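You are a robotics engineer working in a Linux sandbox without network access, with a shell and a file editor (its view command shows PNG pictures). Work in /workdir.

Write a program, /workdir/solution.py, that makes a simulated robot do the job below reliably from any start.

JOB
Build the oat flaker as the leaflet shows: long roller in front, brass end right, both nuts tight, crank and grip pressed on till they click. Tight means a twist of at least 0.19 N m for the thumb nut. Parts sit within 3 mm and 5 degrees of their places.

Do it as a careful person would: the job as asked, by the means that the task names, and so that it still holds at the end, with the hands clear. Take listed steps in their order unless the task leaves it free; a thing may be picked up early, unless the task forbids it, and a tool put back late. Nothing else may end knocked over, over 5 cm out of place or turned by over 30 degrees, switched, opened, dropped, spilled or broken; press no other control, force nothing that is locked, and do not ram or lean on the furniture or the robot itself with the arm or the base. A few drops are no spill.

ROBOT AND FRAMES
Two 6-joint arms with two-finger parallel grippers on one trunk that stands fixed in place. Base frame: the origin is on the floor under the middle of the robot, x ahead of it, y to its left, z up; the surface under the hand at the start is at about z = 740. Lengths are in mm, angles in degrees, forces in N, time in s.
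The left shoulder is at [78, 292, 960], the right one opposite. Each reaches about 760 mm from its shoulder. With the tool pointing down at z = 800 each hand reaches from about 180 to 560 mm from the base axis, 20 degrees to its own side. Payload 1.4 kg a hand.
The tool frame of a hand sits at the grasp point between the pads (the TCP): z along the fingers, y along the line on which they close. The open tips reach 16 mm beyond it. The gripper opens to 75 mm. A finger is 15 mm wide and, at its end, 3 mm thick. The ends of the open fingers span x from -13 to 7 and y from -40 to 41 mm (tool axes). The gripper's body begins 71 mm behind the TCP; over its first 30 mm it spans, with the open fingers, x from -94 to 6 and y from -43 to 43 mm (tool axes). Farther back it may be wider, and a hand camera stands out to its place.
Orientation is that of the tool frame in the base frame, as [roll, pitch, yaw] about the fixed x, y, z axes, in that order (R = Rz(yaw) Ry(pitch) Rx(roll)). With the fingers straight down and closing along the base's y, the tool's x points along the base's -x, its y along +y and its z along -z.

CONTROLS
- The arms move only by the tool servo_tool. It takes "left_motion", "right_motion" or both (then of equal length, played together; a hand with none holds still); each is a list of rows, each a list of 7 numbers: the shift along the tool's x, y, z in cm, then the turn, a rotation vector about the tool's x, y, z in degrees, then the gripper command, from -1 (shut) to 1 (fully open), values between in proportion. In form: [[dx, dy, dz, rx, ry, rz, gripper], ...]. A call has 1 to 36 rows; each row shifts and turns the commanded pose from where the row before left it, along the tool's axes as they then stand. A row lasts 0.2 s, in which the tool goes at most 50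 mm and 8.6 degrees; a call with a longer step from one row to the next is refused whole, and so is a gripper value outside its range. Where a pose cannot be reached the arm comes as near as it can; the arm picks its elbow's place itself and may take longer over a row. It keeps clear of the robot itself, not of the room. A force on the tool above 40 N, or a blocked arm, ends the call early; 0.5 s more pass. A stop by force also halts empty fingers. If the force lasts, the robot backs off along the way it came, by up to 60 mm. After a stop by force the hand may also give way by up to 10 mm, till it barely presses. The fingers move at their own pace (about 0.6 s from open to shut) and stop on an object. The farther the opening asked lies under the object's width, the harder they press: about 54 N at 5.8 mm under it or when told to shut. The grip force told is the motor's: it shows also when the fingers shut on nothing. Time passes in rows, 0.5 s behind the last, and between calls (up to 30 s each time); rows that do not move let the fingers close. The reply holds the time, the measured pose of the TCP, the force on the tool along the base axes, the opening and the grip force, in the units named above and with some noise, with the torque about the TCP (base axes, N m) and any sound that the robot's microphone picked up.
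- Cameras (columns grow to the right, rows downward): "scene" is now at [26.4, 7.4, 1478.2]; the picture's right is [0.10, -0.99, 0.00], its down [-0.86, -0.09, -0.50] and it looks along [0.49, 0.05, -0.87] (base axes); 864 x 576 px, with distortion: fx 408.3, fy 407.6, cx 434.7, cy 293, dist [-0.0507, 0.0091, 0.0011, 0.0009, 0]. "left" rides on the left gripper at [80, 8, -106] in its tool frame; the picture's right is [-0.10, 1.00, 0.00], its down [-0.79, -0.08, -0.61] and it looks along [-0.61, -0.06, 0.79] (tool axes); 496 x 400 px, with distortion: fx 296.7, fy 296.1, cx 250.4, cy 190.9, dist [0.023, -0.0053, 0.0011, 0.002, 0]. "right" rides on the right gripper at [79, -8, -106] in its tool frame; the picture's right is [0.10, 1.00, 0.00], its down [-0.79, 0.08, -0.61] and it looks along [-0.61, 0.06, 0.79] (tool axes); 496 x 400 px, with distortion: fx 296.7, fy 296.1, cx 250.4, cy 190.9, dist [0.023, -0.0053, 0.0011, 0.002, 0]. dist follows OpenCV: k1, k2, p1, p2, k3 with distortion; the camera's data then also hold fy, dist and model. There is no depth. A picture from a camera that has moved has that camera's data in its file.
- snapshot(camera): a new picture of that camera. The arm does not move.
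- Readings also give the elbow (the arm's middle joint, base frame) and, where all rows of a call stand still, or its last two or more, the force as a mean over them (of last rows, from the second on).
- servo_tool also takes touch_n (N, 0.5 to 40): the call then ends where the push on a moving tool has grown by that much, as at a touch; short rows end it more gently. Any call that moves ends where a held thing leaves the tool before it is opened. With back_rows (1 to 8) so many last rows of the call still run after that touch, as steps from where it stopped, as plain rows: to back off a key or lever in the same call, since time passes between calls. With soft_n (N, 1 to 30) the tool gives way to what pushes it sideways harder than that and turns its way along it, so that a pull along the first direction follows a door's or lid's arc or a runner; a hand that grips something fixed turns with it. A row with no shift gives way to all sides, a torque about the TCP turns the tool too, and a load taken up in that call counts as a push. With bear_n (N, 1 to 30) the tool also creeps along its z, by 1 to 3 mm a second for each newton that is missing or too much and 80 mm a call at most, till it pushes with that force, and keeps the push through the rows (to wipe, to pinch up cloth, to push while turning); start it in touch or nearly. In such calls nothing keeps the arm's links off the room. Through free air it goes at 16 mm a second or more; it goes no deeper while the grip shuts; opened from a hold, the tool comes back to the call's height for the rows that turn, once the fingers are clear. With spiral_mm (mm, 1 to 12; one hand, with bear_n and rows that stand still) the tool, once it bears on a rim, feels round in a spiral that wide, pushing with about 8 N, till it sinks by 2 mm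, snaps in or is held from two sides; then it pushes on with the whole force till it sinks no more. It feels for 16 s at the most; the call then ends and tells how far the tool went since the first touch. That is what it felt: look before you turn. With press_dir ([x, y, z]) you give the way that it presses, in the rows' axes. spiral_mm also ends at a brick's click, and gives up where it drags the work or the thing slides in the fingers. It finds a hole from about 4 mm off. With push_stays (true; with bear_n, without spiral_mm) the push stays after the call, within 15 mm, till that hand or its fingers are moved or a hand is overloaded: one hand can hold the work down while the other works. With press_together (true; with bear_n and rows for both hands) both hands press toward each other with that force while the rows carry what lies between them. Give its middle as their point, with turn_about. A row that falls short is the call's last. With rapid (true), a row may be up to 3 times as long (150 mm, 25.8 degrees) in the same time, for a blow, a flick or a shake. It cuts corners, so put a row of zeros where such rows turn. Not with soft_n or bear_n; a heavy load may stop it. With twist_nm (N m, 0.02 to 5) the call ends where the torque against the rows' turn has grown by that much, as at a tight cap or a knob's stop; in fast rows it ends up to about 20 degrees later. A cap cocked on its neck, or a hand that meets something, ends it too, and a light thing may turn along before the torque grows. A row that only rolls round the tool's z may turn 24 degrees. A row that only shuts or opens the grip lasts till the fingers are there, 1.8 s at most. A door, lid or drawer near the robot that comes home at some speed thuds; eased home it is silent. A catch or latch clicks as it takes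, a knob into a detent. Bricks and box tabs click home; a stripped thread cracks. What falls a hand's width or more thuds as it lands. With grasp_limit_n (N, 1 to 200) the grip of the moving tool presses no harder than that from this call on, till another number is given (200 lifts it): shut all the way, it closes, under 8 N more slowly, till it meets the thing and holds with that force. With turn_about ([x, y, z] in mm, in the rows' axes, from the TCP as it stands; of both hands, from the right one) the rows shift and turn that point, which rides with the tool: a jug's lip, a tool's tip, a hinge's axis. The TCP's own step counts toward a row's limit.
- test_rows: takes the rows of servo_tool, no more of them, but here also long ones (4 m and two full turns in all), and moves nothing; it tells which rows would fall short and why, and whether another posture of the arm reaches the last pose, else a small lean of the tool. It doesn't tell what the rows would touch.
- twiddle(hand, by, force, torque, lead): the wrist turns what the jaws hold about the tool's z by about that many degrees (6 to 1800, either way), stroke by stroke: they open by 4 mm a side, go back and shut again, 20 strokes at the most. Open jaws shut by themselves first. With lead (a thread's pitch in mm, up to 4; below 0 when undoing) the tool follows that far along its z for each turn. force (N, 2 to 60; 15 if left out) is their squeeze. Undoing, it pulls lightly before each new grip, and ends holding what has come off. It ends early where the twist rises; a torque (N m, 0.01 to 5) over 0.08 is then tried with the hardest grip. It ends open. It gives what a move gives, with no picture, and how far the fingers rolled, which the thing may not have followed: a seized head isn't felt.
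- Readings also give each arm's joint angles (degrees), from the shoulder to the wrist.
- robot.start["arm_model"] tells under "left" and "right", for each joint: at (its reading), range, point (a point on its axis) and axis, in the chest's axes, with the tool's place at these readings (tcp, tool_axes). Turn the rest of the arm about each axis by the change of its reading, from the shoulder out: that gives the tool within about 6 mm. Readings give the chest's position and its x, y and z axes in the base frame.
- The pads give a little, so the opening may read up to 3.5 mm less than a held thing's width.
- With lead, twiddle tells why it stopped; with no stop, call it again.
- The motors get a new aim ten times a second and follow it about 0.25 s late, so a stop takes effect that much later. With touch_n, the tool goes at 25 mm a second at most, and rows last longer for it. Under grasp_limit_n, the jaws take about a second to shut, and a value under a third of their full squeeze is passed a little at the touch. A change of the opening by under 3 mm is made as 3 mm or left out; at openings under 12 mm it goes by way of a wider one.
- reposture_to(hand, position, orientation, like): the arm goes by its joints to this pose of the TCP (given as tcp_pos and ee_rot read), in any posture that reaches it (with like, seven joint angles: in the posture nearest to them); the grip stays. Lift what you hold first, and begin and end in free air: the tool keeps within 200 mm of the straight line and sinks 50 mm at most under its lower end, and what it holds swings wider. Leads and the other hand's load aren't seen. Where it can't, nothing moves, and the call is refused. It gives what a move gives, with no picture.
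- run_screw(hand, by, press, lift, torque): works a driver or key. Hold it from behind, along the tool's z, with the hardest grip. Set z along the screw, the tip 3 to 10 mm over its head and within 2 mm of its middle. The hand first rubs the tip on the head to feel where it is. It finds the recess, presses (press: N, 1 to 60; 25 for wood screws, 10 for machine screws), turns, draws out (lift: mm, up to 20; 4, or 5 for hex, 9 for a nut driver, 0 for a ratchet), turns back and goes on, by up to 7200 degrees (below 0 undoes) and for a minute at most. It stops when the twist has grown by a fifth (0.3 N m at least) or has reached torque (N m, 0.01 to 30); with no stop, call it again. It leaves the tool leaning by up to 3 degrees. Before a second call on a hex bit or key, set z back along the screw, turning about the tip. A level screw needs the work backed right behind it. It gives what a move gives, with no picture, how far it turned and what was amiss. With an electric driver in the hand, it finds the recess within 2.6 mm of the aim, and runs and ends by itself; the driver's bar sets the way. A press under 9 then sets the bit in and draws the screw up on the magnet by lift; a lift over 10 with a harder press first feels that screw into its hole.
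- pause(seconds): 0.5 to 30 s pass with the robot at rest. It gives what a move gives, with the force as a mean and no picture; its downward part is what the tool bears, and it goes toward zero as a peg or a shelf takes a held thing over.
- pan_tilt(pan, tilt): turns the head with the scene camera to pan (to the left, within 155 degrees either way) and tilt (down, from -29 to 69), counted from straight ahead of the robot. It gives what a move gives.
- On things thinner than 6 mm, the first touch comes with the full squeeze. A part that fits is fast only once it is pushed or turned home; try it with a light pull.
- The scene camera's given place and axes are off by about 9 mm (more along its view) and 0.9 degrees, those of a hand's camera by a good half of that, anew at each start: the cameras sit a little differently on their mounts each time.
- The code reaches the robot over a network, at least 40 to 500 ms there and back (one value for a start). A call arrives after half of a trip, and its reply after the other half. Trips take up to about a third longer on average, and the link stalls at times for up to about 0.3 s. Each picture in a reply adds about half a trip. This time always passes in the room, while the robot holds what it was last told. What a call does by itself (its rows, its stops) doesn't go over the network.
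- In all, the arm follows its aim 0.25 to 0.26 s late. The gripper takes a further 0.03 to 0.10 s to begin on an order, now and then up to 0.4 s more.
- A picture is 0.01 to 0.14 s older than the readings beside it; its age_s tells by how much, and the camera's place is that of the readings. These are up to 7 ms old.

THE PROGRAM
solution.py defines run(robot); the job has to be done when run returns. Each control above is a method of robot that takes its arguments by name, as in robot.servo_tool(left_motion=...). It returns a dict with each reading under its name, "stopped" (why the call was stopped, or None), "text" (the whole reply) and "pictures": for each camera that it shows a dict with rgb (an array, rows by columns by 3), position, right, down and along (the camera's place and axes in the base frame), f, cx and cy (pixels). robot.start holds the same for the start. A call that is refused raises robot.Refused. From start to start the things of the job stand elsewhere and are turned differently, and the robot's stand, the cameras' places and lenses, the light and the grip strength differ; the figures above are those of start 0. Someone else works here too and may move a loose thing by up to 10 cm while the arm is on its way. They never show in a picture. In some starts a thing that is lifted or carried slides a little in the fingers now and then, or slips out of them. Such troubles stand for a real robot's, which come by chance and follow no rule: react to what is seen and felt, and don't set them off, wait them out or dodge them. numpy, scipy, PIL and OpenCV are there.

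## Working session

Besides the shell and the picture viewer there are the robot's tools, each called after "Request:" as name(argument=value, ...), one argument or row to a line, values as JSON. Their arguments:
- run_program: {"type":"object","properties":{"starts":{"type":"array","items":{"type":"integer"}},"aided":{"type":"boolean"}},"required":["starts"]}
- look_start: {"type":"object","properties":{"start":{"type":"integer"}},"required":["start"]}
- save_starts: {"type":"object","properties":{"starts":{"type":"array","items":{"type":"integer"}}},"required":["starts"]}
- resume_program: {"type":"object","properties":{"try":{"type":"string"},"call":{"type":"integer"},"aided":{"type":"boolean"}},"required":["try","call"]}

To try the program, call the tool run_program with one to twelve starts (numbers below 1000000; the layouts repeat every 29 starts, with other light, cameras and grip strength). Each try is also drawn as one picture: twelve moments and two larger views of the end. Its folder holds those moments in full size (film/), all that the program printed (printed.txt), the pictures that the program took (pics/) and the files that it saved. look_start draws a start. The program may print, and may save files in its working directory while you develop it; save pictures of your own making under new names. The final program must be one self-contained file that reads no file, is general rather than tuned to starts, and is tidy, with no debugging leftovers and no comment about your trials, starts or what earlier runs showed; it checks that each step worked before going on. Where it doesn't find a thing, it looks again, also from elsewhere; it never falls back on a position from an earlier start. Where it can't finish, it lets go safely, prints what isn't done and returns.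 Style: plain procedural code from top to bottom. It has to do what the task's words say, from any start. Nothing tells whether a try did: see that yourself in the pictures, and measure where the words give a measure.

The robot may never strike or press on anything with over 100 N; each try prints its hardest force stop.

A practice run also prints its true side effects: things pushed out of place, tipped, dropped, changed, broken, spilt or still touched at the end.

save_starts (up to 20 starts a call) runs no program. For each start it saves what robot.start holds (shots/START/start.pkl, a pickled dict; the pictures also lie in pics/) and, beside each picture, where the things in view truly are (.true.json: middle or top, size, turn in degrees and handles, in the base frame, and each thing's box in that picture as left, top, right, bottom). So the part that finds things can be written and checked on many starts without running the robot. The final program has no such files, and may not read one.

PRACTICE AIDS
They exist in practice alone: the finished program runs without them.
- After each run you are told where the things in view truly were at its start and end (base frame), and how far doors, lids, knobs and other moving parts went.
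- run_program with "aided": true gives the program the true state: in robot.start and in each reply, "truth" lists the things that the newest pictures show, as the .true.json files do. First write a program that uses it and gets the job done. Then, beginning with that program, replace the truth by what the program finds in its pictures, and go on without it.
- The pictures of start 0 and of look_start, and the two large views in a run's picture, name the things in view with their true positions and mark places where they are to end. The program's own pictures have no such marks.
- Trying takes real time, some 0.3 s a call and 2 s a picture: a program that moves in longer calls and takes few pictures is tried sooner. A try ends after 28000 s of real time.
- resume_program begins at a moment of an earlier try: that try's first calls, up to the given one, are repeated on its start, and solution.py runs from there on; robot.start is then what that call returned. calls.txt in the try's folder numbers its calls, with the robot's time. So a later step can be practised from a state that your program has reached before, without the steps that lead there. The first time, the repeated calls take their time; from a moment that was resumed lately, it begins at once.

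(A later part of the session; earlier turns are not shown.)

```bash
cd /workdir && cat src/a_geom.py src/b_model.py src/c_arm.py src/c_parts.py
```

```text
"""Builds the oat flaker: base, cheeks, bearings, rollers, keepers, deck, nuts, crank, grip, hopper, lid, box.

Lengths are in mm and angles in degrees unless a name says otherwise. Poses are 4x4 matrices.
"""
import itertools

import cv2
import numpy as np
from scipy.spatial import ConvexHull

TABLE = 740.0
HANDS = ("left", "right")
SIDE = {"left": 1, "right": -1}
EYE = np.eye(4)


# ------------------------------------------------------------------ poses

def shift(x=0.0, y=0.0, z=0.0):
    T = np.eye(4)
    T[:3, 3] = x, y, z
    return T


def turn(axis, angle):
    c, s = np.cos(np.radians(angle)), np.sin(np.radians(angle))
    i, j = (axis + 1) % 3, (axis + 2) % 3
    T = np.eye(4)
    T[i, i], T[i, j], T[j, i], T[j, j] = c, -s, s, c
    return T


def inv(T):
    U = np.eye(4)
    U[:3, :3] = T[:3, :3].T
    U[:3, 3] = -T[:3, :3].T @ T[:3, 3]
    return U


def apply(T, P):
    return np.asarray(P, float) @ T[:3, :3].T + T[:3, 3]


def twist(d):
    """The pose for a shift d[:3] and a rotation vector d[3:] in radians."""
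    T = shift(*d[:3])
    T[:3, :3] = cv2.Rodrigues(np.array(d[3:], float))[0]
    return T


def untwist(T):
    R = T[:3, :3]
    w = np.array([R[2, 1] - R[1, 2], R[0, 2] - R[2, 0], R[1, 0] - R[0, 1]]) / 2
    if np.trace(R) < 2.999:
        w = cv2.Rodrigues(R)[0].ravel()
    return np.concatenate([T[:3, 3], w])


def adjoint(T):
    """Carries a small twist from the frame T to the frame that T is given in."""
    x, y, z = T[:3, 3]
    A = np.zeros((6, 6))
    A[:3, :3] = A[3:, 3:] = T[:3, :3]
    A[:3, 3:] = np.array([[0, -z, y], [z, 0, -x], [-y, x, 0]]) @ T[:3, :3]
    return A


def gap(A, B):
    """Distance and angle between two poses."""
    cosine = (np.trace(A[:3, :3].T @ B[:3, :3]) - 1) / 2
    return np.linalg.norm(A[:3, 3] - B[:3, 3]), np.degrees(np.arccos(np.clip(cosine, -1, 1)))


def blend(A, B, share):
    return A @ twist(share * untwist(inv(A) @ B))


def frame(origin, y, z):
    y, z = np.array(y, float) / np.linalg.norm(y), np.array(z, float) / np.linalg.norm(z)
    T = shift(*origin)
    T[:3, :3] = np.array([np.cross(y, z), y, z]).T
    return T


def heading(v):
    return np.degrees(np.arctan2(v[1], v[0]))


def wrap(angle):
    return (angle + 180) % 360 - 180


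def spread(mm, degrees):
    """Standard deviations of a twist from one or three lengths and one or three angles."""
    return np.concatenate([np.ones(3) * mm, np.radians(np.ones(3) * degrees)])


# ------------------------------------------------------------------ shapes

def solid(points, colour=None, smooth=False):
    points = np.array(points, float)
    hull = ConvexHull(points)
    planes, label = np.unique(np.round(hull.equations, 4) + 0.0, axis=0, return_inverse=True)
    normals = planes[label.ravel(), :3]
    edges = []
    for i, triangle in enumerate(hull.simplices):
        for k, j in enumerate(hull.neighbors[i]):
            bend = normals[i] @ normals[j]
            if i < j and bend < 0.9999:
                edges.append((*np.delete(triangle, k), normals[i], normals[j], smooth and bend > 0.8))
    return dict(points=points, planes=planes, edges=edges, faces=(points[hull.simplices], normals), colour=colour)


def box(x, y, z, colour=None):
    """A block; each extent is a pair of limits or a half width."""
    limits = [(-a, a) if np.isscalar(a) else a for a in (x, y, z)]
    return solid(list(itertools.product(*limits)), colour)


def ring(axis, centre, radius, at, n=20):
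    a = np.arange(n) * 2 * np.pi / n
    return np.insert(np.c_[centre[0] + radius * np.cos(a), centre[1] + radius * np.sin(a)], axis, at, axis=1)


def rod(axis, centre, radius, span, colour=None, n=20):
    return solid(np.vstack([ring(axis, centre, radius, at, n) for at in span]), colour, True)


def depth(planes, P):
    """Signed distance (a lower bound outside) from each solid to each point."""
    return (planes[:, :, :3] @ P.T + planes[:, :, 3:]).max(1)


def hull_of(solids, step=4.0):
    """Solids with points along their edges, for telling what touches what."""
    planes = np.zeros((len(solids), max(len(s["planes"]) for s in solids), 4))
    planes[:, :, 3] = -1e6
    wire = []
    for i, s in enumerate(solids):
        planes[i, :len(s["planes"])] = s["planes"]
        for a, b, *_ in s["edges"]:
            a, b = s["points"][a], s["points"][b]
            wire.append(np.linspace(a, b, 2 + int(np.linalg.norm(b - a) / step)))
    wire = np.vstack(wire)
    wire = wire[np.unique(np.round(wire / (step / 3)), axis=0, return_index=True)[1]]
    points = np.vstack([s["points"] for s in solids])
    low, high = points.min(0), points.max(0)
    return dict(solids=solids, planes=planes, wire=wire, points=points, low=low, high=high,
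                mid=(low + high) / 2, radius=np.linalg.norm(points - (low + high) / 2, axis=1).max())


def clearance(a, A, b, B, most):
    """Distance between shape a at pose A and shape b at pose B, as far as it is under `most`."""
    T = inv(A) @ B
    middle = T[:3, :3] @ b["mid"] + T[:3, 3]
    if np.linalg.norm(middle - np.clip(middle, a["low"], a["high"])) > b["radius"] + most:
        return most
    for shape, P in ((a, apply(T, b["wire"])), (b, apply(inv(T), a["wire"]))):
        P = P[((P > shape["low"] - most) & (P < shape["high"] + most)).all(1)]
        if len(P):
            most = min(most, depth(shape["planes"], P).min())
        if most < 0:
            break
    return most


# Each material's colours beside the table's: a tolerance and a line of (log R/G, log B/G, log G) from lit to shaded.
PALETTE = dict(paper=(0.12, (-0.05, 0.1, 0.35), (0.05, -0.05, -0.1), (0.1, -0.1, -1.0)),
               cream=(0.06, (0.02, -0.04, 0.15), (0.08, -0.14, -0.3), (0.12, -0.17, -1.2)),
               steel=(0.09, (-0.06, 0.14, 0.25), (0.03, -0.02, -0.6), (0.2, -0.2, -1.1)),
               wood=(0.1, (0.11, -0.23, 0.12), (0.33, -0.38, -0.65), (0.6, -0.7, -1.6), (0.6, -0.4, -2.3)),
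               green=(0.13, (-0.2, -0.1, -0.45), (-0.42, -0.2, -1.0), (-0.15, -0.15, -2.2)),
               bronze=(0.19, (0.3, -0.3, -0.6), (0.5, -0.55, -1.0), (0.62, -1.05, -1.3), (0.85, -0.6, -2.1), (0.6, 0.0, -2.8)),
               brass=(0.13, (0.08, -0.33, 0.05), (0.3, -0.7, -0.7), (0.42, -1.1, -1.2), (0.4, -0.7, -1.9)),
               brown=(0.13, (0.2, -0.08, -0.7), (0.4, -0.27, -1.1), (0.4, -0.22, -1.8), (0.2, 0.0, -2.6)),
               red=(0.16, (0.42, -0.12, -0.25), (0.8, -0.35, -0.8), (1.1, -0.55, -1.5), (1.1, -0.2, -2.4)))


def model(solids, holes=(), step=2.5):
    """A shape with the edges that show in pictures and coloured points on its faces.

    An edge row holds: point, direction, the normals of both faces, whether it is a facet of a round face, length.
    """
    shape = hull_of(solids, 3.0)
    rows = []
    for s in solids:
        for a, b, first, second, smooth in s["edges"]:
            a, b = s["points"][a], s["points"][b]
            length = np.linalg.norm(b - a)
            n = max(1, round(length / step))
            rows += [[*(a + (b - a) * (k + 0.5) / n), *(b - a) / length, *first, *second, smooth, length / n] for k in range(n)]
    rows = np.array(rows)
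    angle = (np.arange(24)[:, None] + 0.5) * np.pi / 12
    around = rows[:, None, :3] + 0.2 * (np.cos(angle) * rows[:, None, 6:9] + np.sin(angle) * np.cross(rows[:, 3:6], rows[:, 6:9])[:, None])
    deep = depth(shape["planes"], around.reshape(-1, 3))
    inside = (deep.min(0) < 0).reshape(-1, 24)
    colours = np.array([s["colour"] for s in solids])[deep.argmin(0)].reshape(-1, 24)
    mixed = np.array([len(set(c[i])) > 1 for c, i in zip(colours, inside)])
    rows = rows[~inside.all(1) & ((inside.sum(1) != 12) | mixed | (rows[:, 12] > 0))]
    rows = rows[np.sort(np.unique(np.round(rows[:, :3] * 2), axis=0, return_index=True)[1])]
    for axis, centre, radius, at in holes:
        P = ring(axis, centre, radius, at, 12)
        along = (np.roll(P, -1, 0) - np.roll(P, 1, 0)) / radius
        rows = np.vstack([rows, np.c_[P, along, np.zeros((12, 7)), np.full(12, radius / 2)]])
    corners = np.vstack([s["faces"][0] for s in solids])
    normals = np.vstack([s["faces"][1] for s in solids])
    paint = np.concatenate([[list(PALETTE).index(s["colour"])] * len(s["faces"][1]) for s in solids])
    area = np.linalg.norm(np.cross(corners[:, 1] - corners[:, 0], corners[:, 2] - corners[:, 0]), axis=1) / 2
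    picks = np.searchsorted(np.cumsum(area), (np.arange(900) + 0.5) / 900 * area.sum())
    P = np.einsum("ni,nik->nk", np.random.default_rng(0).dirichlet(np.ones(3), 900), corners[picks])
    outer = depth(shape["planes"], P + 0.3 * normals[picks]).min(0) > 0
    return dict(shape, edge=rows, skin=P[outer], normals=normals[picks][outer], paint=paint[picks][outer], patch=area.sum() / 900,
                sights={})


# ------------------------------------------------------------------ the arms

DOWN = turn(1, 180)
UPPER_ARM, FOREARM, WRIST = 264.0, 252.2, 74.0
TOOL = shift(44.0, 0, 166.3)
JOINT_AXES = (2, 1, 1, 1, 0, 2)
LINKS = (None, shift(20), shift(z=UPPER_ARM), shift(z=FOREARM), shift(z=WRIST), EYE)
JOINT_LOW = np.array([-125, -70, 16, -69, -83, -113.0])
JOINT_HIGH = np.array([125, 113, 150, 97, 83, 113.0])
STIFFNESS = np.radians([80, 80, 80, 10, 10, 10]) * 1000
FRICTION = np.array([0.25, 0.45, -0.45, 0.3, 0.25, 0.2])
MOUNT = {"right": np.array([[0.0976, -0.7872, -0.6089, 79.5], [0.9952, 0.0772, 0.0597, -7.8],
                            [0.0, -0.6118, 0.791, -105.8], [0, 0, 0, 1]])}
MOUNT["left"] = np.diag([1, -1, 1, 1.0]) @ MOUNT["right"] @ np.diag([-1, 1, 1, 1.0])


def shoulder(hand):
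    return shift(60, 300 * SIDE[hand], 960)


def chain(hand, q):
    """The frames of the six joints and of the tool."""
    frames, T = [], shoulder(hand)
    for link, axis, angle in zip(LINKS, JOINT_AXES, q):
        T = (T if link is None else T @ link) @ turn(axis, angle)
        frames.append(T)
    return frames + [T @ TOOL]


def joints_for(hand, T):
    """Joint angles, elbow up, that bring the tool to T or stretch the arm toward it. T may be an array of poses."""
    x, y, z = (T[..., k, 3] - T[..., k, :3] @ TOOL[:3, 3] - shoulder(hand)[k, 3] for k in range(3))
    yaw = np.arctan2(y, x)
    c, s = np.cos(yaw), np.sin(yaw)
    across = [c * T[..., 1, k] - s * T[..., 0, k] for k in range(3)]
    pitch = np.arctan2(c * T[..., 0, 2] + s * T[..., 1, 2], T[..., 2, 2])
    out, up = np.hypot(x, y) - 20 - WRIST * np.sin(pitch), z - WRIST * np.cos(pitch)
    elbow = np.arccos(np.clip((out ** 2 + up ** 2 - UPPER_ARM ** 2 - FOREARM ** 2) / (2 * UPPER_ARM * FOREARM), -1, 1))
    lift = np.arctan2(out, up) - np.arctan2(FOREARM * np.sin(elbow), UPPER_ARM + FOREARM * np.cos(elbow))
    swing, roll = -np.arcsin(np.clip(across[2], -1, 1)), np.arctan2(across[0], across[1])
    return wrap(np.degrees(np.stack([yaw, lift, elbow, pitch - lift - elbow, swing, roll], -1)))


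FINGER_SECTIONS = ((16.0, -5.0, 6.3, 3.0), (0.0, -18.5, 7.2, 5.0), (-13.0, -30.0, 7.8, 7.0),
                   (-42.0, -62.0, 8.5, 19.0), (-56.0, -94.0, 9.0, 25.0), (-70.0, -94.0, 9.0, 26.0))


def finger_shape(side):
    cuts = [[(x, side * y, z) for x in (back, front) for y in (0, thick)] for z, back, front, thick in FINGER_SECTIONS]
    return hull_of([solid(a + b) for a, b in zip(cuts, cuts[1:])], 3.0)


FINGERS = {side: finger_shape(side) for side in (1, -1)}
PALM = hull_of([box((-95, 9), 46, (-101, -68)), rod(2, (-44, 0), 32, (-200, -101), n=12)], 6.0)
LENS = hull_of([box(17, 17, (-30, 4))], 6.0)
STALK = hull_of([solid([(x + a, y, z + b) for x, z in ((-15, -150), (85, -120)) for a, b in ((0, 0), (3, 12), (1, -6))
                        for y in (-14, 14)])], 6.0)
WRIST_MOTOR = hull_of([rod(0, (0, 0), 34, (-36, 98), n=12)], 8.0)
WRIST_LINK = hull_of([box((-38, 70), 40, (-36, 45))], 8.0)
FOREARM_LINK = hull_of([box((-45, 35), 32, (0, FOREARM))], 12.0)
UPPER_LINK = hull_of([box(45, 45, (-40, UPPER_ARM + 40))], 30.0)


def finger_shapes(T, width):
    return [(FINGERS[side], T @ shift(y=side * width / 2), 0.0) for side in FINGERS]


def robot_shapes(hand, T, width):
    """The solid parts of a hand and its arm, each with its pose and the berth it is given."""
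    frames = chain(hand, joints_for(hand, T))
    return finger_shapes(T, width) + [
        (PALM, T, 4.0), (LENS, T @ MOUNT[hand], 5.0), (STALK, T, 5.0), (WRIST_LINK, frames[3] @ turn(2, 180), 10.0),
        (WRIST_MOTOR, frames[3] @ shift(z=WRIST) @ turn(2, 180), 10.0), (FOREARM_LINK, frames[2], 10.0)]


# ------------------------------------------------------------------ the parts
# Each part has the axes of the finished flaker: x to the right, y to the back, z up.

BOTH = (-1, 1)
X, Y, Z = np.eye(3)
ROUGH, LOOSE = 2.0, 4.0


def span(side, a, b):
    return sorted((side * a, side * b))


def walls(levels, thick, colour):
    """A square funnel through levels of (height, half length, half width)."""
    found = []
    for pair in zip(levels, levels[1:]):
        for s in BOTH:
            for along in BOTH:
                found.append(solid([((s, u)[::along][0] * (x - d), (s, u)[::along][1] * (y - d), z)
                                    for z, x, y in pair for d in (0, thick) for u in BOTH], colour))
    return found


def resting(shape, down):
    """The pose in which a shape lies on z = 0, over the origin, with about this side down."""
    planes = ConvexHull(shape["points"]).equations
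    way = -(planes[:, :3] @ shape["centre"] + planes[:, 3]) / np.maximum(planes[:, :3] @ down, 1e-9)
    up = -down if shape["spin"] is not None else -planes[way.argmin(), :3]
    T = inv(frame(shape["centre"], np.cross(up, X if abs(up[0]) < 0.7 else Y), up))
    return shift(z=-apply(T, shape["points"])[:, 2].min()) @ T


def flat(width, axis, *centres, fault=0.0):
    """Places where a part can be pinched along an axis. From a fault of ROUGH on, that is only good for moving it;
    from LOOSE on, the part shifts in the fingers."""
    return [(np.array(centre, float), axis, width, fault) for centre in centres]


def around(width, axis, *centres, angles=range(0, 180, 15), fault=0.0):
    """Places where something round can be pinched from all sides."""
    return [pinch for a in angles for pinch in flat(width, apply(turn(axis, a), np.eye(3)[(axis + 2) % 3]), *centres, fault=fault)]


def askew(width, axis, *centres, angle=22):
    """Pinches that meet a part at an angle, so that it turns as the fingers shut."""
    return [pinch for side in BOTH for pinch in flat(width, apply(turn(2, side * angle), axis), *centres, fault=LOOSE)]


def part(solids, holes=(), centre=None, downs=(-Z,), usual=1, spin=None, twin=None, pinches=(), step=2.5):
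    """A part's shape with the sides it can lie on (`downs`, of which the first `usual` are likely),
    the axis it is round about (`spin`) and the axis of a half turn that changes nothing (`twin`)."""
    shape = model(solids, holes, step)
    shape.update(centre=shape["mid"] if centre is None else np.array(centre, float), usual=usual, spin=spin, pinches=pinches,
                 twins=[EYE] if twin is None else [EYE, turn(twin, 180)])
    spins = [EYE] if spin is None else [turn(spin, a) for a in range(0, 360, 15)]
    return dict(shape, rests=[resting(shape, down) for down in downs], alike=np.array([A @ B for A in shape["twins"] for B in spins]))


def roller(end, **more):
    solids = [rod(0, (0, 0), 18, (-30.8, 30.8), "steel"), *[rod(0, (0, 0), 3.9, span(s, 30.8, 72), "steel") for s in BOTH], *end]
    shape = part(solids, centre=(0, 0, 0), spin=0, pinches=flat(36, Y, (0, 0, 0), (-16, 0, 0), (16, 0, 0)), **more)
    return dict(shape, rests=[shift(z=28), shift(z=18)])


PARTS = dict(
    base=part([box(88.2, 68.8, (0, 13.2), "green"), box(35.6, 68.3, (13.2, 18.7), "wood"),
               *[box(span(s, 54.4, 87.9), 68.3, (13.2, 18.7), "wood") for s in BOTH],
               *[box(span(s, 35.6, 54.4), span(t, 55.3, 68.3), (13.2, 18.7), "wood") for s in BOTH for t in BOTH],
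               box(29.5, (51, 60.4), (18.7, 30.1), "wood"), *[rod(2, (45 * s, 0), 2.85, (13.2, 148), "steel") for s in BOTH]],
              centre=(0, 0, 15)),
    cheek=part([box(8.9, 55, (0, 75), "wood"), box(8.9, 10.2, (75, 105), "wood"),
                *[box(8.9, span(s, 27, 55), (75, 105), "wood") for s in BOTH]], [(2, (0, 0), 3.5, 105)],
               downs=(-Z, X, Y, Z), twin=2,
               pinches=flat(18, X, *[(0, y, z) for y in (0, 20, 40) for z in (15, 40, 62)], (0, 0, 90), (0, 41, 90))
               + flat(28, Y, (0, 41, 92), fault=ROUGH) + flat(20.4, Y, (0, 0, 92), fault=ROUGH)),
    bearing=part([box(12.6, 4.3, (0, 7.7), "bronze"), *[box(12.6, span(s, 4.3, 7.83), (0, 30), "bronze") for s in BOTH],
                  *[box(span(s, 9.5, 12.6), span(t, 7.83, 11.05), (0, 30), "bronze") for s in BOTH for t in BOTH]],
                 downs=(-Z, X, Y, Z), twin=2, step=1.5,
                 pinches=flat(25.2, X, (0, 0, 15), (0, 0, 20)) + flat(22.1, Y, (0, 0, 15), fault=ROUGH) + flat(30, Z, (0, 0, 15), fault=ROUGH)
                 + askew(33, X, (0, 0, 15), angle=30) + askew(33, Y, (0, 0, 15), angle=30)),
    short=roller([], twin=2),
    long=roller([rod(0, (0, 0), 3.9, (72, 98), "brass")]),
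    keeper=part([box(8.95, 55, (13.3, 25), "brown"), *[box(8.9, span(s, 14.85, 22.45), (0, 13.3), "brown") for s in BOTH]],
                [(2, (0, 0), 3.5, 25)], centre=(0, 0, 17), downs=(-Z, X, Z), twin=2,
                pinches=flat(18, X, *[(0, y, 19) for y in (0, 19, 38, 48)]) + flat(11.7, Z, (0, 0, 19), (0, 38, 19), fault=ROUGH)
                + around(21, 1, *[(0, y, 19) for y in (0, 35, 47)], angles=(30, 45, 60, 120, 135, 150), fault=LOOSE)),
    deck=part([*[box(span(s, 23.5, 60), 55, (0, 7.7), "green") for s in BOTH], *[box(23.5, span(s, 17.6, 55), (0, 7.7), "green") for s in BOTH]],
              [(2, (45 * s, 0), 3.7, 7.7) for s in BOTH], twin=2,
              pinches=flat(36.5, X, *[(41.75, y, 4.5) for y in (-9, 0, 9)]) + flat(37.4, Y, *[(x, 36.3, 4.5) for x in (-13, 0, 13)])
              + askew(45, X, (41.75, 0, 4.5)) + askew(46, Y, (0, 36.3, 4.5))),
    nut=part([rod(2, (0, 0), 12.25, (0, 16), "brass")], downs=(-Z, X), spin=2, step=1.5,
             pinches=flat(24.5, Y, (0, 0, 9)) + flat(16, Z, (0, 0, 8), fault=ROUGH)),
    crank=part([rod(0, (0, 0), 11, (0, 15.4), "red"), box((0, 9.65), 7.25, (-71, -7), "red"), rod(0, (0, -62.7), 3.7, (9.65, 27.8), "steel")],
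               [(0, (0, 0), 5.3, 0)], centre=(7, 0, -27), downs=(-Y, Y, -X, X), usual=2,
               pinches=flat(15.4, X, (7.7, 0, 0)) + flat(9.65, X, (4.8, 0, -24), (4.8, 0, -40)) + flat(22, Y, (7.7, 0, 0)) + flat(14.5, Y, (4.8, 0, -30))),
    grip=part([rod(0, (0, 0), 10.6, (0, 47), "brown")], downs=(-X, -Z), usual=2, spin=0, step=2.0, pinches=flat(21.2, Y, (24, 0, 0), (34, 0, 0))),
    hopper=part(walls([(0, 21.2, 16), (6.5, 21.2, 16)], 3, "cream") + walls([(6.5, 24.7, 18.5), (24.1, 24.7, 18.5), (70.1, 48, 43), (88, 48, 43)], 3, "cream"),
                centre=(0, 0, 53), downs=(-Z, X, Y, Z), twin=2,
                pinches=flat(3, X, *[(46.5, y, 80) for y in (-24, 0, 24)]) + flat(3, Y, *[(x, 41.5, 80) for x in (-28, 0, 28)])
                + flat(49.4, X, (0, 0, 14)) + flat(37, Y, (0, 0, 14))
                + askew(18, X, (46.5, -8, 82), (46.5, 8, 82)) + askew(18, Y, (-12, 41.5, 82), (12, 41.5, 82))),
    lid=part([box(44.3, 39.3, (0, 7.5), "wood"), box(50, 45, (7.5, 13.2), "wood"), rod(2, (0, 0), 7.6, (13.2, 23.9), "brown"),
              rod(2, (0, 0), 10.9, (23.9, 34), "brown")], centre=(0, 0, 9), twin=2, pinches=around(21.8, 2, (0, 0, 28))),
    box=part([box(35, 50.1, (0, 3.4), "wood"), *walls([(3.4, 35, 50.1), (45, 35, 50.1)], 3.85, "wood"),
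              rod(1, (0, 26), 5, (-59.3, -50.1), "brown"), rod(1, (0, 26), 7.7, (-67.8, -59.3), "brown")], centre=(0, -3, 18), downs=(-Z, X, -X),
             pinches=flat(3.85, X, *[(33.1 * s, y, 35) for s in BOTH for y in (-30, 0, 30)]) + flat(3.85, Y, (0, 48.2, 35), (0, -48.2, 40))
             + around(15.4, 1, (0, -63.5, 26))),
    rack=part([box(58.3, 50.2, (0, 5.8), "wood"), *[box(span(s, 45.4, 55.3), y, z, "wood") for s in BOTH for y, z in (
        (50.2, (5.8, 24)), (31.2, (24, 30.6)), ((39.6, 50.2), (24, 30.6)), ((-50.2, -39.6), (24, 30.6)))]], twin=2),
    leaflet=part([solid([(x, y + d, z) for x in (-218, 218) for y, z in ((0, 0), (154, 268)) for d in (0, 3)], "paper")], step=8.0))
PARTS["leaflet"].update(rests=[shift(y=-77)], yaws=(-130, -50))
```

```bash
cd /workdir && cat src/d_belief.py src/e_vision.py
```

```text
# ------------------------------------------------------------------ what is known, and how well
# One Kalman filter holds the errors of both arms, the place of the scene camera and the pose of every thing.
# An arm's errors: six joint offsets, the sag of three joints, twists at the tool and at the foot, and a
# twist that changes as the arm moves.

WANDER = spread(0.6, 0.15)
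ARM_SPREAD = np.concatenate([np.radians([0.4, 0.4, 0.3, 1.9, 1.3, 1.9]), np.radians([0.4, 0.3, 0.4]), spread(1.0, 0.25),
                             spread((7.5, 1.5, 1.2), (0.25, 0.4, 0.3)), WANDER])
ARM_USUAL = np.zeros(27)
ARM_USUAL[[1, 3, 17, 19]] = np.radians(0.9), np.radians(-0.5), 1.3, np.radians(-1.0)

arms = {}
things = {}
belief = dict(cov=np.zeros((0, 0)), white={}, phantoms=[])


def new_block(sd):
    n = len(belief["cov"])
    belief["cov"] = np.pad(belief["cov"], (0, len(sd)))
    belief["cov"][n:, n:] = np.diag(sd ** 2)
    return slice(n, n + len(sd))


def add_thing(name, kind):
    things[name] = dict(kind=kind, parent=None, local=EYE, found=False, placed=False, fell=False, vouched=False, out=None,
                        block=new_block(spread(1, 1)))


def true_pose(hand, reading):
    """Where the tool really is for a reading, and how that depends on the arm's errors."""
    error = arms[hand]["error"]
    q = joints_for(hand, reading)
    frames = chain(hand, q)
    out = np.array([np.cos(np.radians(q[0])), np.sin(np.radians(q[0])), 0]) / 1000
    weight = apply(reading, (-35, 0, -110))
    load = np.array([(weight - frames[j][:3, 3]) @ out for j in (1, 2, 3)]) * (1.6, 1.6, 1.0)
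    load[0] += (frames[2][:3, 3] - frames[1][:3, 3]) @ out
    bent = chain(hand, q + np.degrees(error[:6] + np.r_[0, error[6:9] * load, 0, 0]))
    foot = shoulder(hand)
    tool = bent[-1] @ inv(frames[-1]) @ reading @ twist(error[9:15] + error[21:])
    back = inv(tool)
    joints = np.array([adjoint(back @ F)[:, 3 + axis] for F, axis in zip(bent, JOINT_AXES)]).T
    slope = np.hstack([joints, joints[:, 1:4] * load, np.eye(6), adjoint(back @ foot), np.eye(6)])
    return foot @ twist(error[15:21]) @ inv(foot) @ tool, slope


def reading_for(hand, goal):
    reading = goal
    for _ in range(4):
        reading = reading @ inv(true_pose(hand, reading)[0]) @ goal
    return reading


def estimate(name):
    """The pose of a thing or a hand, and how it depends on all that is estimated."""
    slope = np.zeros((6, len(belief["cov"])))
    if name is None:
        return EYE, slope
    if name in HANDS:
        T, slope[:, arms[name]["block"]] = true_pose(name, arms[name]["reading"])
        return T, slope
    thing = things[name]
    T, slope = estimate(thing["parent"])
    slope = adjoint(inv(thing["local"])) @ slope
    slope[:, thing["block"]] += np.eye(6)
    return T @ thing["local"], slope


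def where(name):
    if name is None:
        return EYE
    if name in HANDS:
        return arms[name]["tool"]
    return where(things[name]["parent"]) @ things[name]["local"]


def relative(name, to):
    """The pose of one thing in another's frame, and its slope."""
    (A, slope_a), (B, slope_b) = estimate(to), estimate(name)
    T = inv(A) @ B
    return T, slope_b - adjoint(inv(T)) @ slope_a


def loosen(name, sd, axes=EYE):
    """Adds doubt to a thing's pose; `axes` is the frame of `sd` within the thing."""
    block = things[name]["block"]
    belief["cov"][block, block] += adjoint(axes) @ np.diag(sd ** 2) @ adjoint(axes).T


def put(name, parent, local, sd, axes=EYE):
    """Forgets where a thing was and sets it anew."""
    thing = things[name]
    thing.update(parent=parent, local=local)
    belief["cov"][thing["block"], :] = belief["cov"][:, thing["block"]] = 0
    loosen(name, sd, axes)


def upright(T, point):
    """The frame at a point within T that has the room's axes."""
    return inv(T) @ shift(*apply(T, point))


def attach(name, parent):
    """Lets a thing ride on another parent from now on."""
    local, slope = relative(name, parent)
    change = np.eye(len(belief["cov"]))
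    change[things[name]["block"]] = slope
    belief["cov"] = change @ belief["cov"] @ change.T
    things[name].update(parent=parent, local=local)


def regauge(name, T):
    """Takes T, in which a thing looks the same, for its pose."""
    thing, cov = things[name], belief["cov"]
    change = inv(where(name)) @ T
    cov[thing["block"], :] = adjoint(inv(change)) @ cov[thing["block"], :]
    cov[:, thing["block"]] = cov[:, thing["block"]] @ adjoint(inv(change)).T
    thing["local"] = thing["local"] @ change


def root_of(name):
    parent = things[name]["parent"]
    return root_of(parent) if parent in things else name


def learn(slope, miss, noise):
    """The filter's update for a measurement that misses what was expected by `miss`."""
    cov = belief["cov"]
    gain = np.linalg.solve(slope @ cov @ slope.T + noise, slope @ cov).T
    step = gain @ miss
    cov = cov - gain @ slope @ cov
    belief["cov"] = (cov + cov.T) / 2
    for hand, arm in arms.items():
        arm["error"] = arm["error"] + step[arm["block"]]
        arm["tool"] = true_pose(hand, arm["reading"])[0]
    for thing in things.values():
        thing["local"] = thing["local"] @ twist(step[thing["block"]])


def expect(name, local, sd, axes=EYE):
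    """Learns that a thing has about this pose on its parent; `axes` is the frame of `sd` within the thing."""
    T, slope = relative(name, things[name]["parent"])
    back = adjoint(inv(axes))
    learn(back @ slope, back @ untwist(inv(T) @ local), np.diag(sd ** 2))


def note_reading(hand, reading):
    arm = arms[hand]
    kept = np.exp(-np.abs(joints_for(hand, reading) - joints_for(hand, arm["reading"])).max() / 40)
    wander = slice(arm["block"].stop - 6, arm["block"].stop)
    arm["error"][-6:] *= kept
    belief["cov"][wander, :] *= kept
    belief["cov"][:, wander] *= kept
    belief["cov"][wander, wander] += (1 - kept ** 2) * np.diag(WANDER ** 2)
    arm["reading"] = reading
    arm["tool"] = true_pose(hand, reading)[0]


# ------------------------------------------------------------------ matching shapes to pictures

def camera_place(picture):
    u, _, v = np.linalg.svd(np.array([picture["right"], picture["down"], picture["along"]]).T)
    T = shift(*picture["position"])
    T[:3, :3] = u @ v
    return T


def pixels(view, Q):
    z = np.maximum(Q[..., 2], 1.0)
    x, y = Q[..., 0] / z, Q[..., 1] / z
    k1, k2, p1, p2 = view["dist"][:4]
    r = np.minimum(x * x + y * y, 2.5)
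    gain = 1 + k1 * r + k2 * r * r
    return np.stack([view["f"] * (x * gain + 2 * p1 * x * y + p2 * (r + 2 * x * x)) + view["cx"],
                     view["fy"] * (y * gain + p1 * (r + 2 * y * y) + 2 * p2 * x * y) + view["cy"]], -1)


def hidden(shape, T, Q):
    """Which points Q, in the camera's frame, lie behind the shape at pose T."""
    out = np.zeros(len(Q), bool)
    middle = apply(T, shape["mid"])
    share = np.clip(Q @ middle / (Q * Q).sum(1), 0, 1)
    near = np.linalg.norm(Q * share[:, None] - middle, axis=1) < shape["radius"]
    if near.any():
        planes = shape["planes"]
        ahead = planes[:, :, :3] @ (T[:3, :3].T @ T[:3, 3]) - planes[:, :, 3] - 0.2
        pace = planes[:, :, :3] @ (Q[near] @ T[:3, :3]).T
        share = ahead[:, :, None] / np.where(np.abs(pace) < 1e-9, 1e-9, pace)
        enters = np.where(pace <= -1e-9, share, 0).max(1)
        leaves = np.where(pace > -1e-9, share, 1).min(1)
        out[near] = (np.maximum(enters, 0) < np.minimum(leaves, 1)).any(0)
    return out


def in_sight(view, Q, chosen, covers):
    """Of the chosen points, those that are in the picture and not covered."""
    uv = pixels(view, Q)
    height, width = view["rgb"].shape[:2]
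    chosen = np.flatnonzero(chosen & (Q[:, 2] > 20) & (uv > 2).all(1) & (uv < (width - 3, height - 3)).all(1))
    for shape, T in covers:
        if len(chosen):
            chosen = chosen[~hidden(shape, T, Q[chosen])]
    return chosen, uv[chosen]


def seen_edges(view, shape, T, covers):
    """The edge points of a shape that show: index, pixel, normal in the picture and length in pixels."""
    edge, R = shape["edge"], T[:3, :3]
    Q = apply(T, edge[:, :3])
    outline = (edge[:, 6:9] @ R.T * Q).sum(1) * (edge[:, 9:12] @ R.T * Q).sum(1) < 0
    index, uv = in_sight(view, Q, outline | (edge[:, 12] == 0), [(shape, T), *covers])
    along = (pixels(view, Q[index] + 0.1 * edge[index, 3:6] @ R.T) - uv) * 10
    scale = np.linalg.norm(along, axis=1) + 1e-9
    return index, uv, along[:, ::-1] * (-1, 1) / scale[:, None], scale * edge[index, 13]


def seen_skin(view, shape, T, covers):
    """The face points of a shape that show: index, pixel and area in pixels."""
    Q = apply(T, shape["skin"])
    facing = -(shape["normals"] @ T[:3, :3].T * Q).sum(1)
    index, uv = in_sight(view, Q, facing > 0, [(shape, T), *covers])
    return index, uv, shape["patch"] * view["f"] ** 2 * facing[index] / Q[index, 2] ** 3


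def edge_slope(view, T, P, normal):
    """How far edge points move along their normals in the picture when the shape is twisted."""
    Q = apply(T, P)
    pull = normal * (view["f"], view["fy"]) / Q[:, 2:]
    pull = np.c_[pull, -(pull * Q[:, :2]).sum(1) / Q[:, 2]] @ T[:3, :3]
    return np.c_[pull, np.cross(P, pull)]


def edge_peaks(view, uv, normal, reach):
    """Places and strengths of the steps in brightness or colour along each normal."""
    s = np.arange(-reach - 1, reach + 1.01, 0.5)
    line = 0
    for aside in (-1.2, 0, 1.2):
        at = (uv[:, None] + s[:, None] * normal[:, None] + aside * (normal[:, ::-1] * (1, -1))[:, None]).astype(np.float32)
        line = line + cv2.remap(view["tone"], at[..., 0], at[..., 1], cv2.INTER_LINEAR, borderMode=cv2.BORDER_REPLICATE) / 3
    line = np.exp(line)
    step = np.linalg.norm(line[:, 2:] - line[:, :-2], axis=2)
    before, here, after = step[:, :-2], step[:, 1:-1], step[:, 2:]
    peak = (here > before) & (here >= after)
    contrast = (here / line[:, 2:-2].mean(2)) ** 2
    return (s[2:-2] + 0.25 * peak * (before - after) / np.minimum(before - 2 * here + after, -1e-6),
            peak * contrast / (contrast + 0.06 ** 2))


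def fit_edges(view, shape, T, expected, doubt, covers, widths=(3, 2, 1)):
    """Draws a shape onto the edges of the picture, held near its expected pose by the covariance `doubt`."""
    hold = np.linalg.inv(doubt + np.diag(spread(0.1, 0.05) ** 2))
    for width in widths:
        index, uv, normal, length = seen_edges(view, shape, T, covers)
        if length.sum() < 25:
            return dict(pose=T, quality=0.0, length=0.0)
        place, strength = edge_peaks(view, uv, normal, int(2.5 * width + 1))
        P, share, rows = shape["edge"][index, :3], np.minimum(length / 6, 1), np.arange(len(index))
        for narrow in (width, 0.8 * width, 0.65 * width):
            miss = place - ((pixels(view, apply(T, P)) - uv) * normal).sum(1)[:, None]
            match = strength * np.exp(-0.5 * (miss / narrow) ** 2)
            miss, match = miss[rows, match.argmax(1)], match.max(1)
            slope = edge_slope(view, T, P, normal)
            weight = match * share / max(narrow, 0.7) ** 2
            info, pull = slope.T @ (slope * weight[:, None]), slope.T @ (weight * miss)
            step = np.linalg.solve(info + hold, pull - hold @ untwist(inv(expected) @ T))
            T = T @ twist(step)
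    off = untwist(inv(expected) @ T)
    return dict(pose=T, quality=match @ share / share.sum(), length=length.sum(), info=info,
                pull=pull - info @ step + info @ off, strain=off @ hold @ off)


def edge_map(view, blur):
    """Edge strength for each of 12 directions of the normal, flattened."""
    if ("edges", blur) not in view:
        gx, gy = (cv2.Sobel(view["tone"], cv2.CV_32F, k, 1 - k, scale=1 / 8) for k in (1, 0))
        xx, yy, xy = (gx * gx).sum(2), (gy * gy).sum(2), (gx * gy).sum(2)
        layers = []
        for a in np.arange(12) * np.pi / 12:
            power = np.maximum(np.cos(a) ** 2 * xx + np.sin(a) ** 2 * yy + np.sin(2 * a) * xy, 0)
            layer = np.sqrt(power) / (np.sqrt(power) + 0.08) * (power / (xx + yy + 1e-9)) ** 4
            layer = cv2.dilate(layer.astype(np.float32), np.ones((2 * int(blur) - 1,) * 2, np.uint8))
            layers.append(cv2.GaussianBlur(layer, (0, 0), 0.8 * blur))
        view["edges", blur] = np.array(layers)
    return view["edges", blur]


def thinned(weights, most):
    return np.searchsorted(np.cumsum(weights), (np.arange(most) + 0.5) / most * weights.sum())


def direction(normal):
    return np.round(np.arctan2(normal[:, 1], normal[:, 0]) * 12 / np.pi).astype(int) % 12


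def look_up(maps, layer, uv):
    at = np.round(uv).astype(int)
    return maps[layer, np.clip(at[..., 1], 0, maps.shape[1] - 1), np.clip(at[..., 0], 0, maps.shape[2] - 1)]


def guesses(view, shape, T, doubt, covers, count=4):
    """The poses within the doubt about T whose edges match the picture best."""
    index, uv, normal, length = seen_edges(view, shape, T, covers)
    if length.sum() < 25:
        return []
    few = thinned(length, 120)
    P, normal = shape["edge"][index[few], :3], normal[few]
    root = np.linalg.cholesky(doubt + np.diag(spread(0.01, 0.01) ** 2))
    _, sizes, ways = np.linalg.svd(edge_slope(view, T, P, normal) @ root / np.sqrt(len(P)), full_matrices=False)
    if sizes[0] < 0.8:
        return [T]
    pitch = 1.5
    while np.prod(2 * np.floor(3.2 * sizes / pitch) + 1) > 30000:
        pitch *= 1.15
    grid = np.array(list(itertools.product(*[np.arange(-int(3.2 * s / pitch), int(3.2 * s / pitch) + 1) * pitch / s for s in sizes])))
    grid = grid[(grid ** 2).sum(1) < 14]
    steps = grid @ ways @ root.T
    turned = np.cross(steps[:, None, 3:], P)
    Q = apply(T, P + steps[:, None, :3] + turned + np.cross(steps[:, None, 3:], turned) / 2)
    score = look_up(edge_map(view, 1 if pitch < 2.5 else 2 if pitch < 5 else 3), direction(normal), pixels(view, Q)).mean(1)
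    score -= 0.002 * (grid ** 2).sum(1)
    found = []
    while len(found) < count and score.max() > 0:
        best = score.argmax()
        found.append(T @ twist(steps[best]))
        score[np.linalg.norm((grid - grid[best]) * sizes, axis=1) < 2 * pitch] = 0
    return found


def match_shape(view, shape, T, doubt, covers):
    fits = [fit_edges(view, shape, start, T, doubt, covers) for start in guesses(view, shape, T, doubt, covers)]
    return max(fits, key=lambda fit: fit["quality"] - 0.003 * fit.get("strain", 0), default=dict(quality=0.0, length=0.0))


def take_fit(fit, slope):
    """Feeds a fit into the filter; `slope` belongs to the pose that the fit was held to."""
    sizes, ways = np.linalg.eigh(fit["info"])
    root = (ways * np.sqrt(np.maximum(sizes, 1e-9))).T
    noise = 2 * np.eye(6) + root @ np.diag(spread(0.15, 0.1) ** 2) @ root.T
    learn(root @ slope, np.linalg.solve(root.T, fit["pull"]), noise)


FINGER_OUTLINE = np.array([[4.43, 24.97, -60.0], [8.61, 23.29, -55.11], [7.74, 6.65, -12.86], [6.55, 2.5, 15.94],
                           [5.79, -0.03, 15.97], [-4.84, -0.03, 15.98], [-18.23, -0.11, 0.09],
                           [-36.24, 1.11, -19.99], [-54.53, 2.05, -41.99]])


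def finger_edges(width):
    rows = []
    for side in (-1, 1):
        line = FINGER_OUTLINE * (1, side, 1) + (0, side * width / 2, 0)
        for a, b, n in zip(line, line[1:], (3, 14, 10, 2, 4, 5, 6, 6)):
            rows += [[*(a + (b - a) * (k + 0.5) / n), *(b - a) / np.linalg.norm(b - a), *[0] * 7, 3] for k in range(n)]
    return dict(edge=np.array(rows), mid=np.zeros(3), radius=0)


def find_mount(view, hand, width):
    """The place of a hand's camera, from the outline of the fingers in its picture."""
    fit = match_shape(view, finger_edges(width), inv(MOUNT[hand]), np.diag(spread((4, 4, 6), 0.3) ** 2), [])
    return inv(fit["pose"]) if fit["quality"] > 0.45 else None


FINGER_SHADES = {side: hull_of([solid([(x, side * y, z) for z, back, front, thick in cut for x in (back, front) for y in (-0.6, thick)])
                                for cut in (((17, -5.5, 7.3, 3.5), (-13, -31, 8.7, 7.7)),
                                            ((-13, -31, 8.7, 7.7), (-55, -68, 9.5, 24.5), (-66, -94, 9.5, 26)))]) for side in (1, -1)}
RAIL_SHADE = hull_of([box((-20, 9.5), (-38, 27), (-80, -62))])
PALM_SHADE = hull_of([box((-94, -2), 48, (-110, -70))])


def own_shades(hand, width):
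    """What a hand hides from its own camera, in the tool's frame."""
    rail = shift(y=width / 2) if hand == "left" else shift(y=11 - width / 2)
    return [(FINGER_SHADES[1], shift(y=width / 2)), (FINGER_SHADES[-1], shift(y=-width / 2)), (RAIL_SHADE, rail), (PALM_SHADE, EYE)]


def new_view(picture):
    return dict(picture, tone=cv2.GaussianBlur(np.log(picture["rgb"].astype(np.float32) + 30), (0, 0), 0.6))
```

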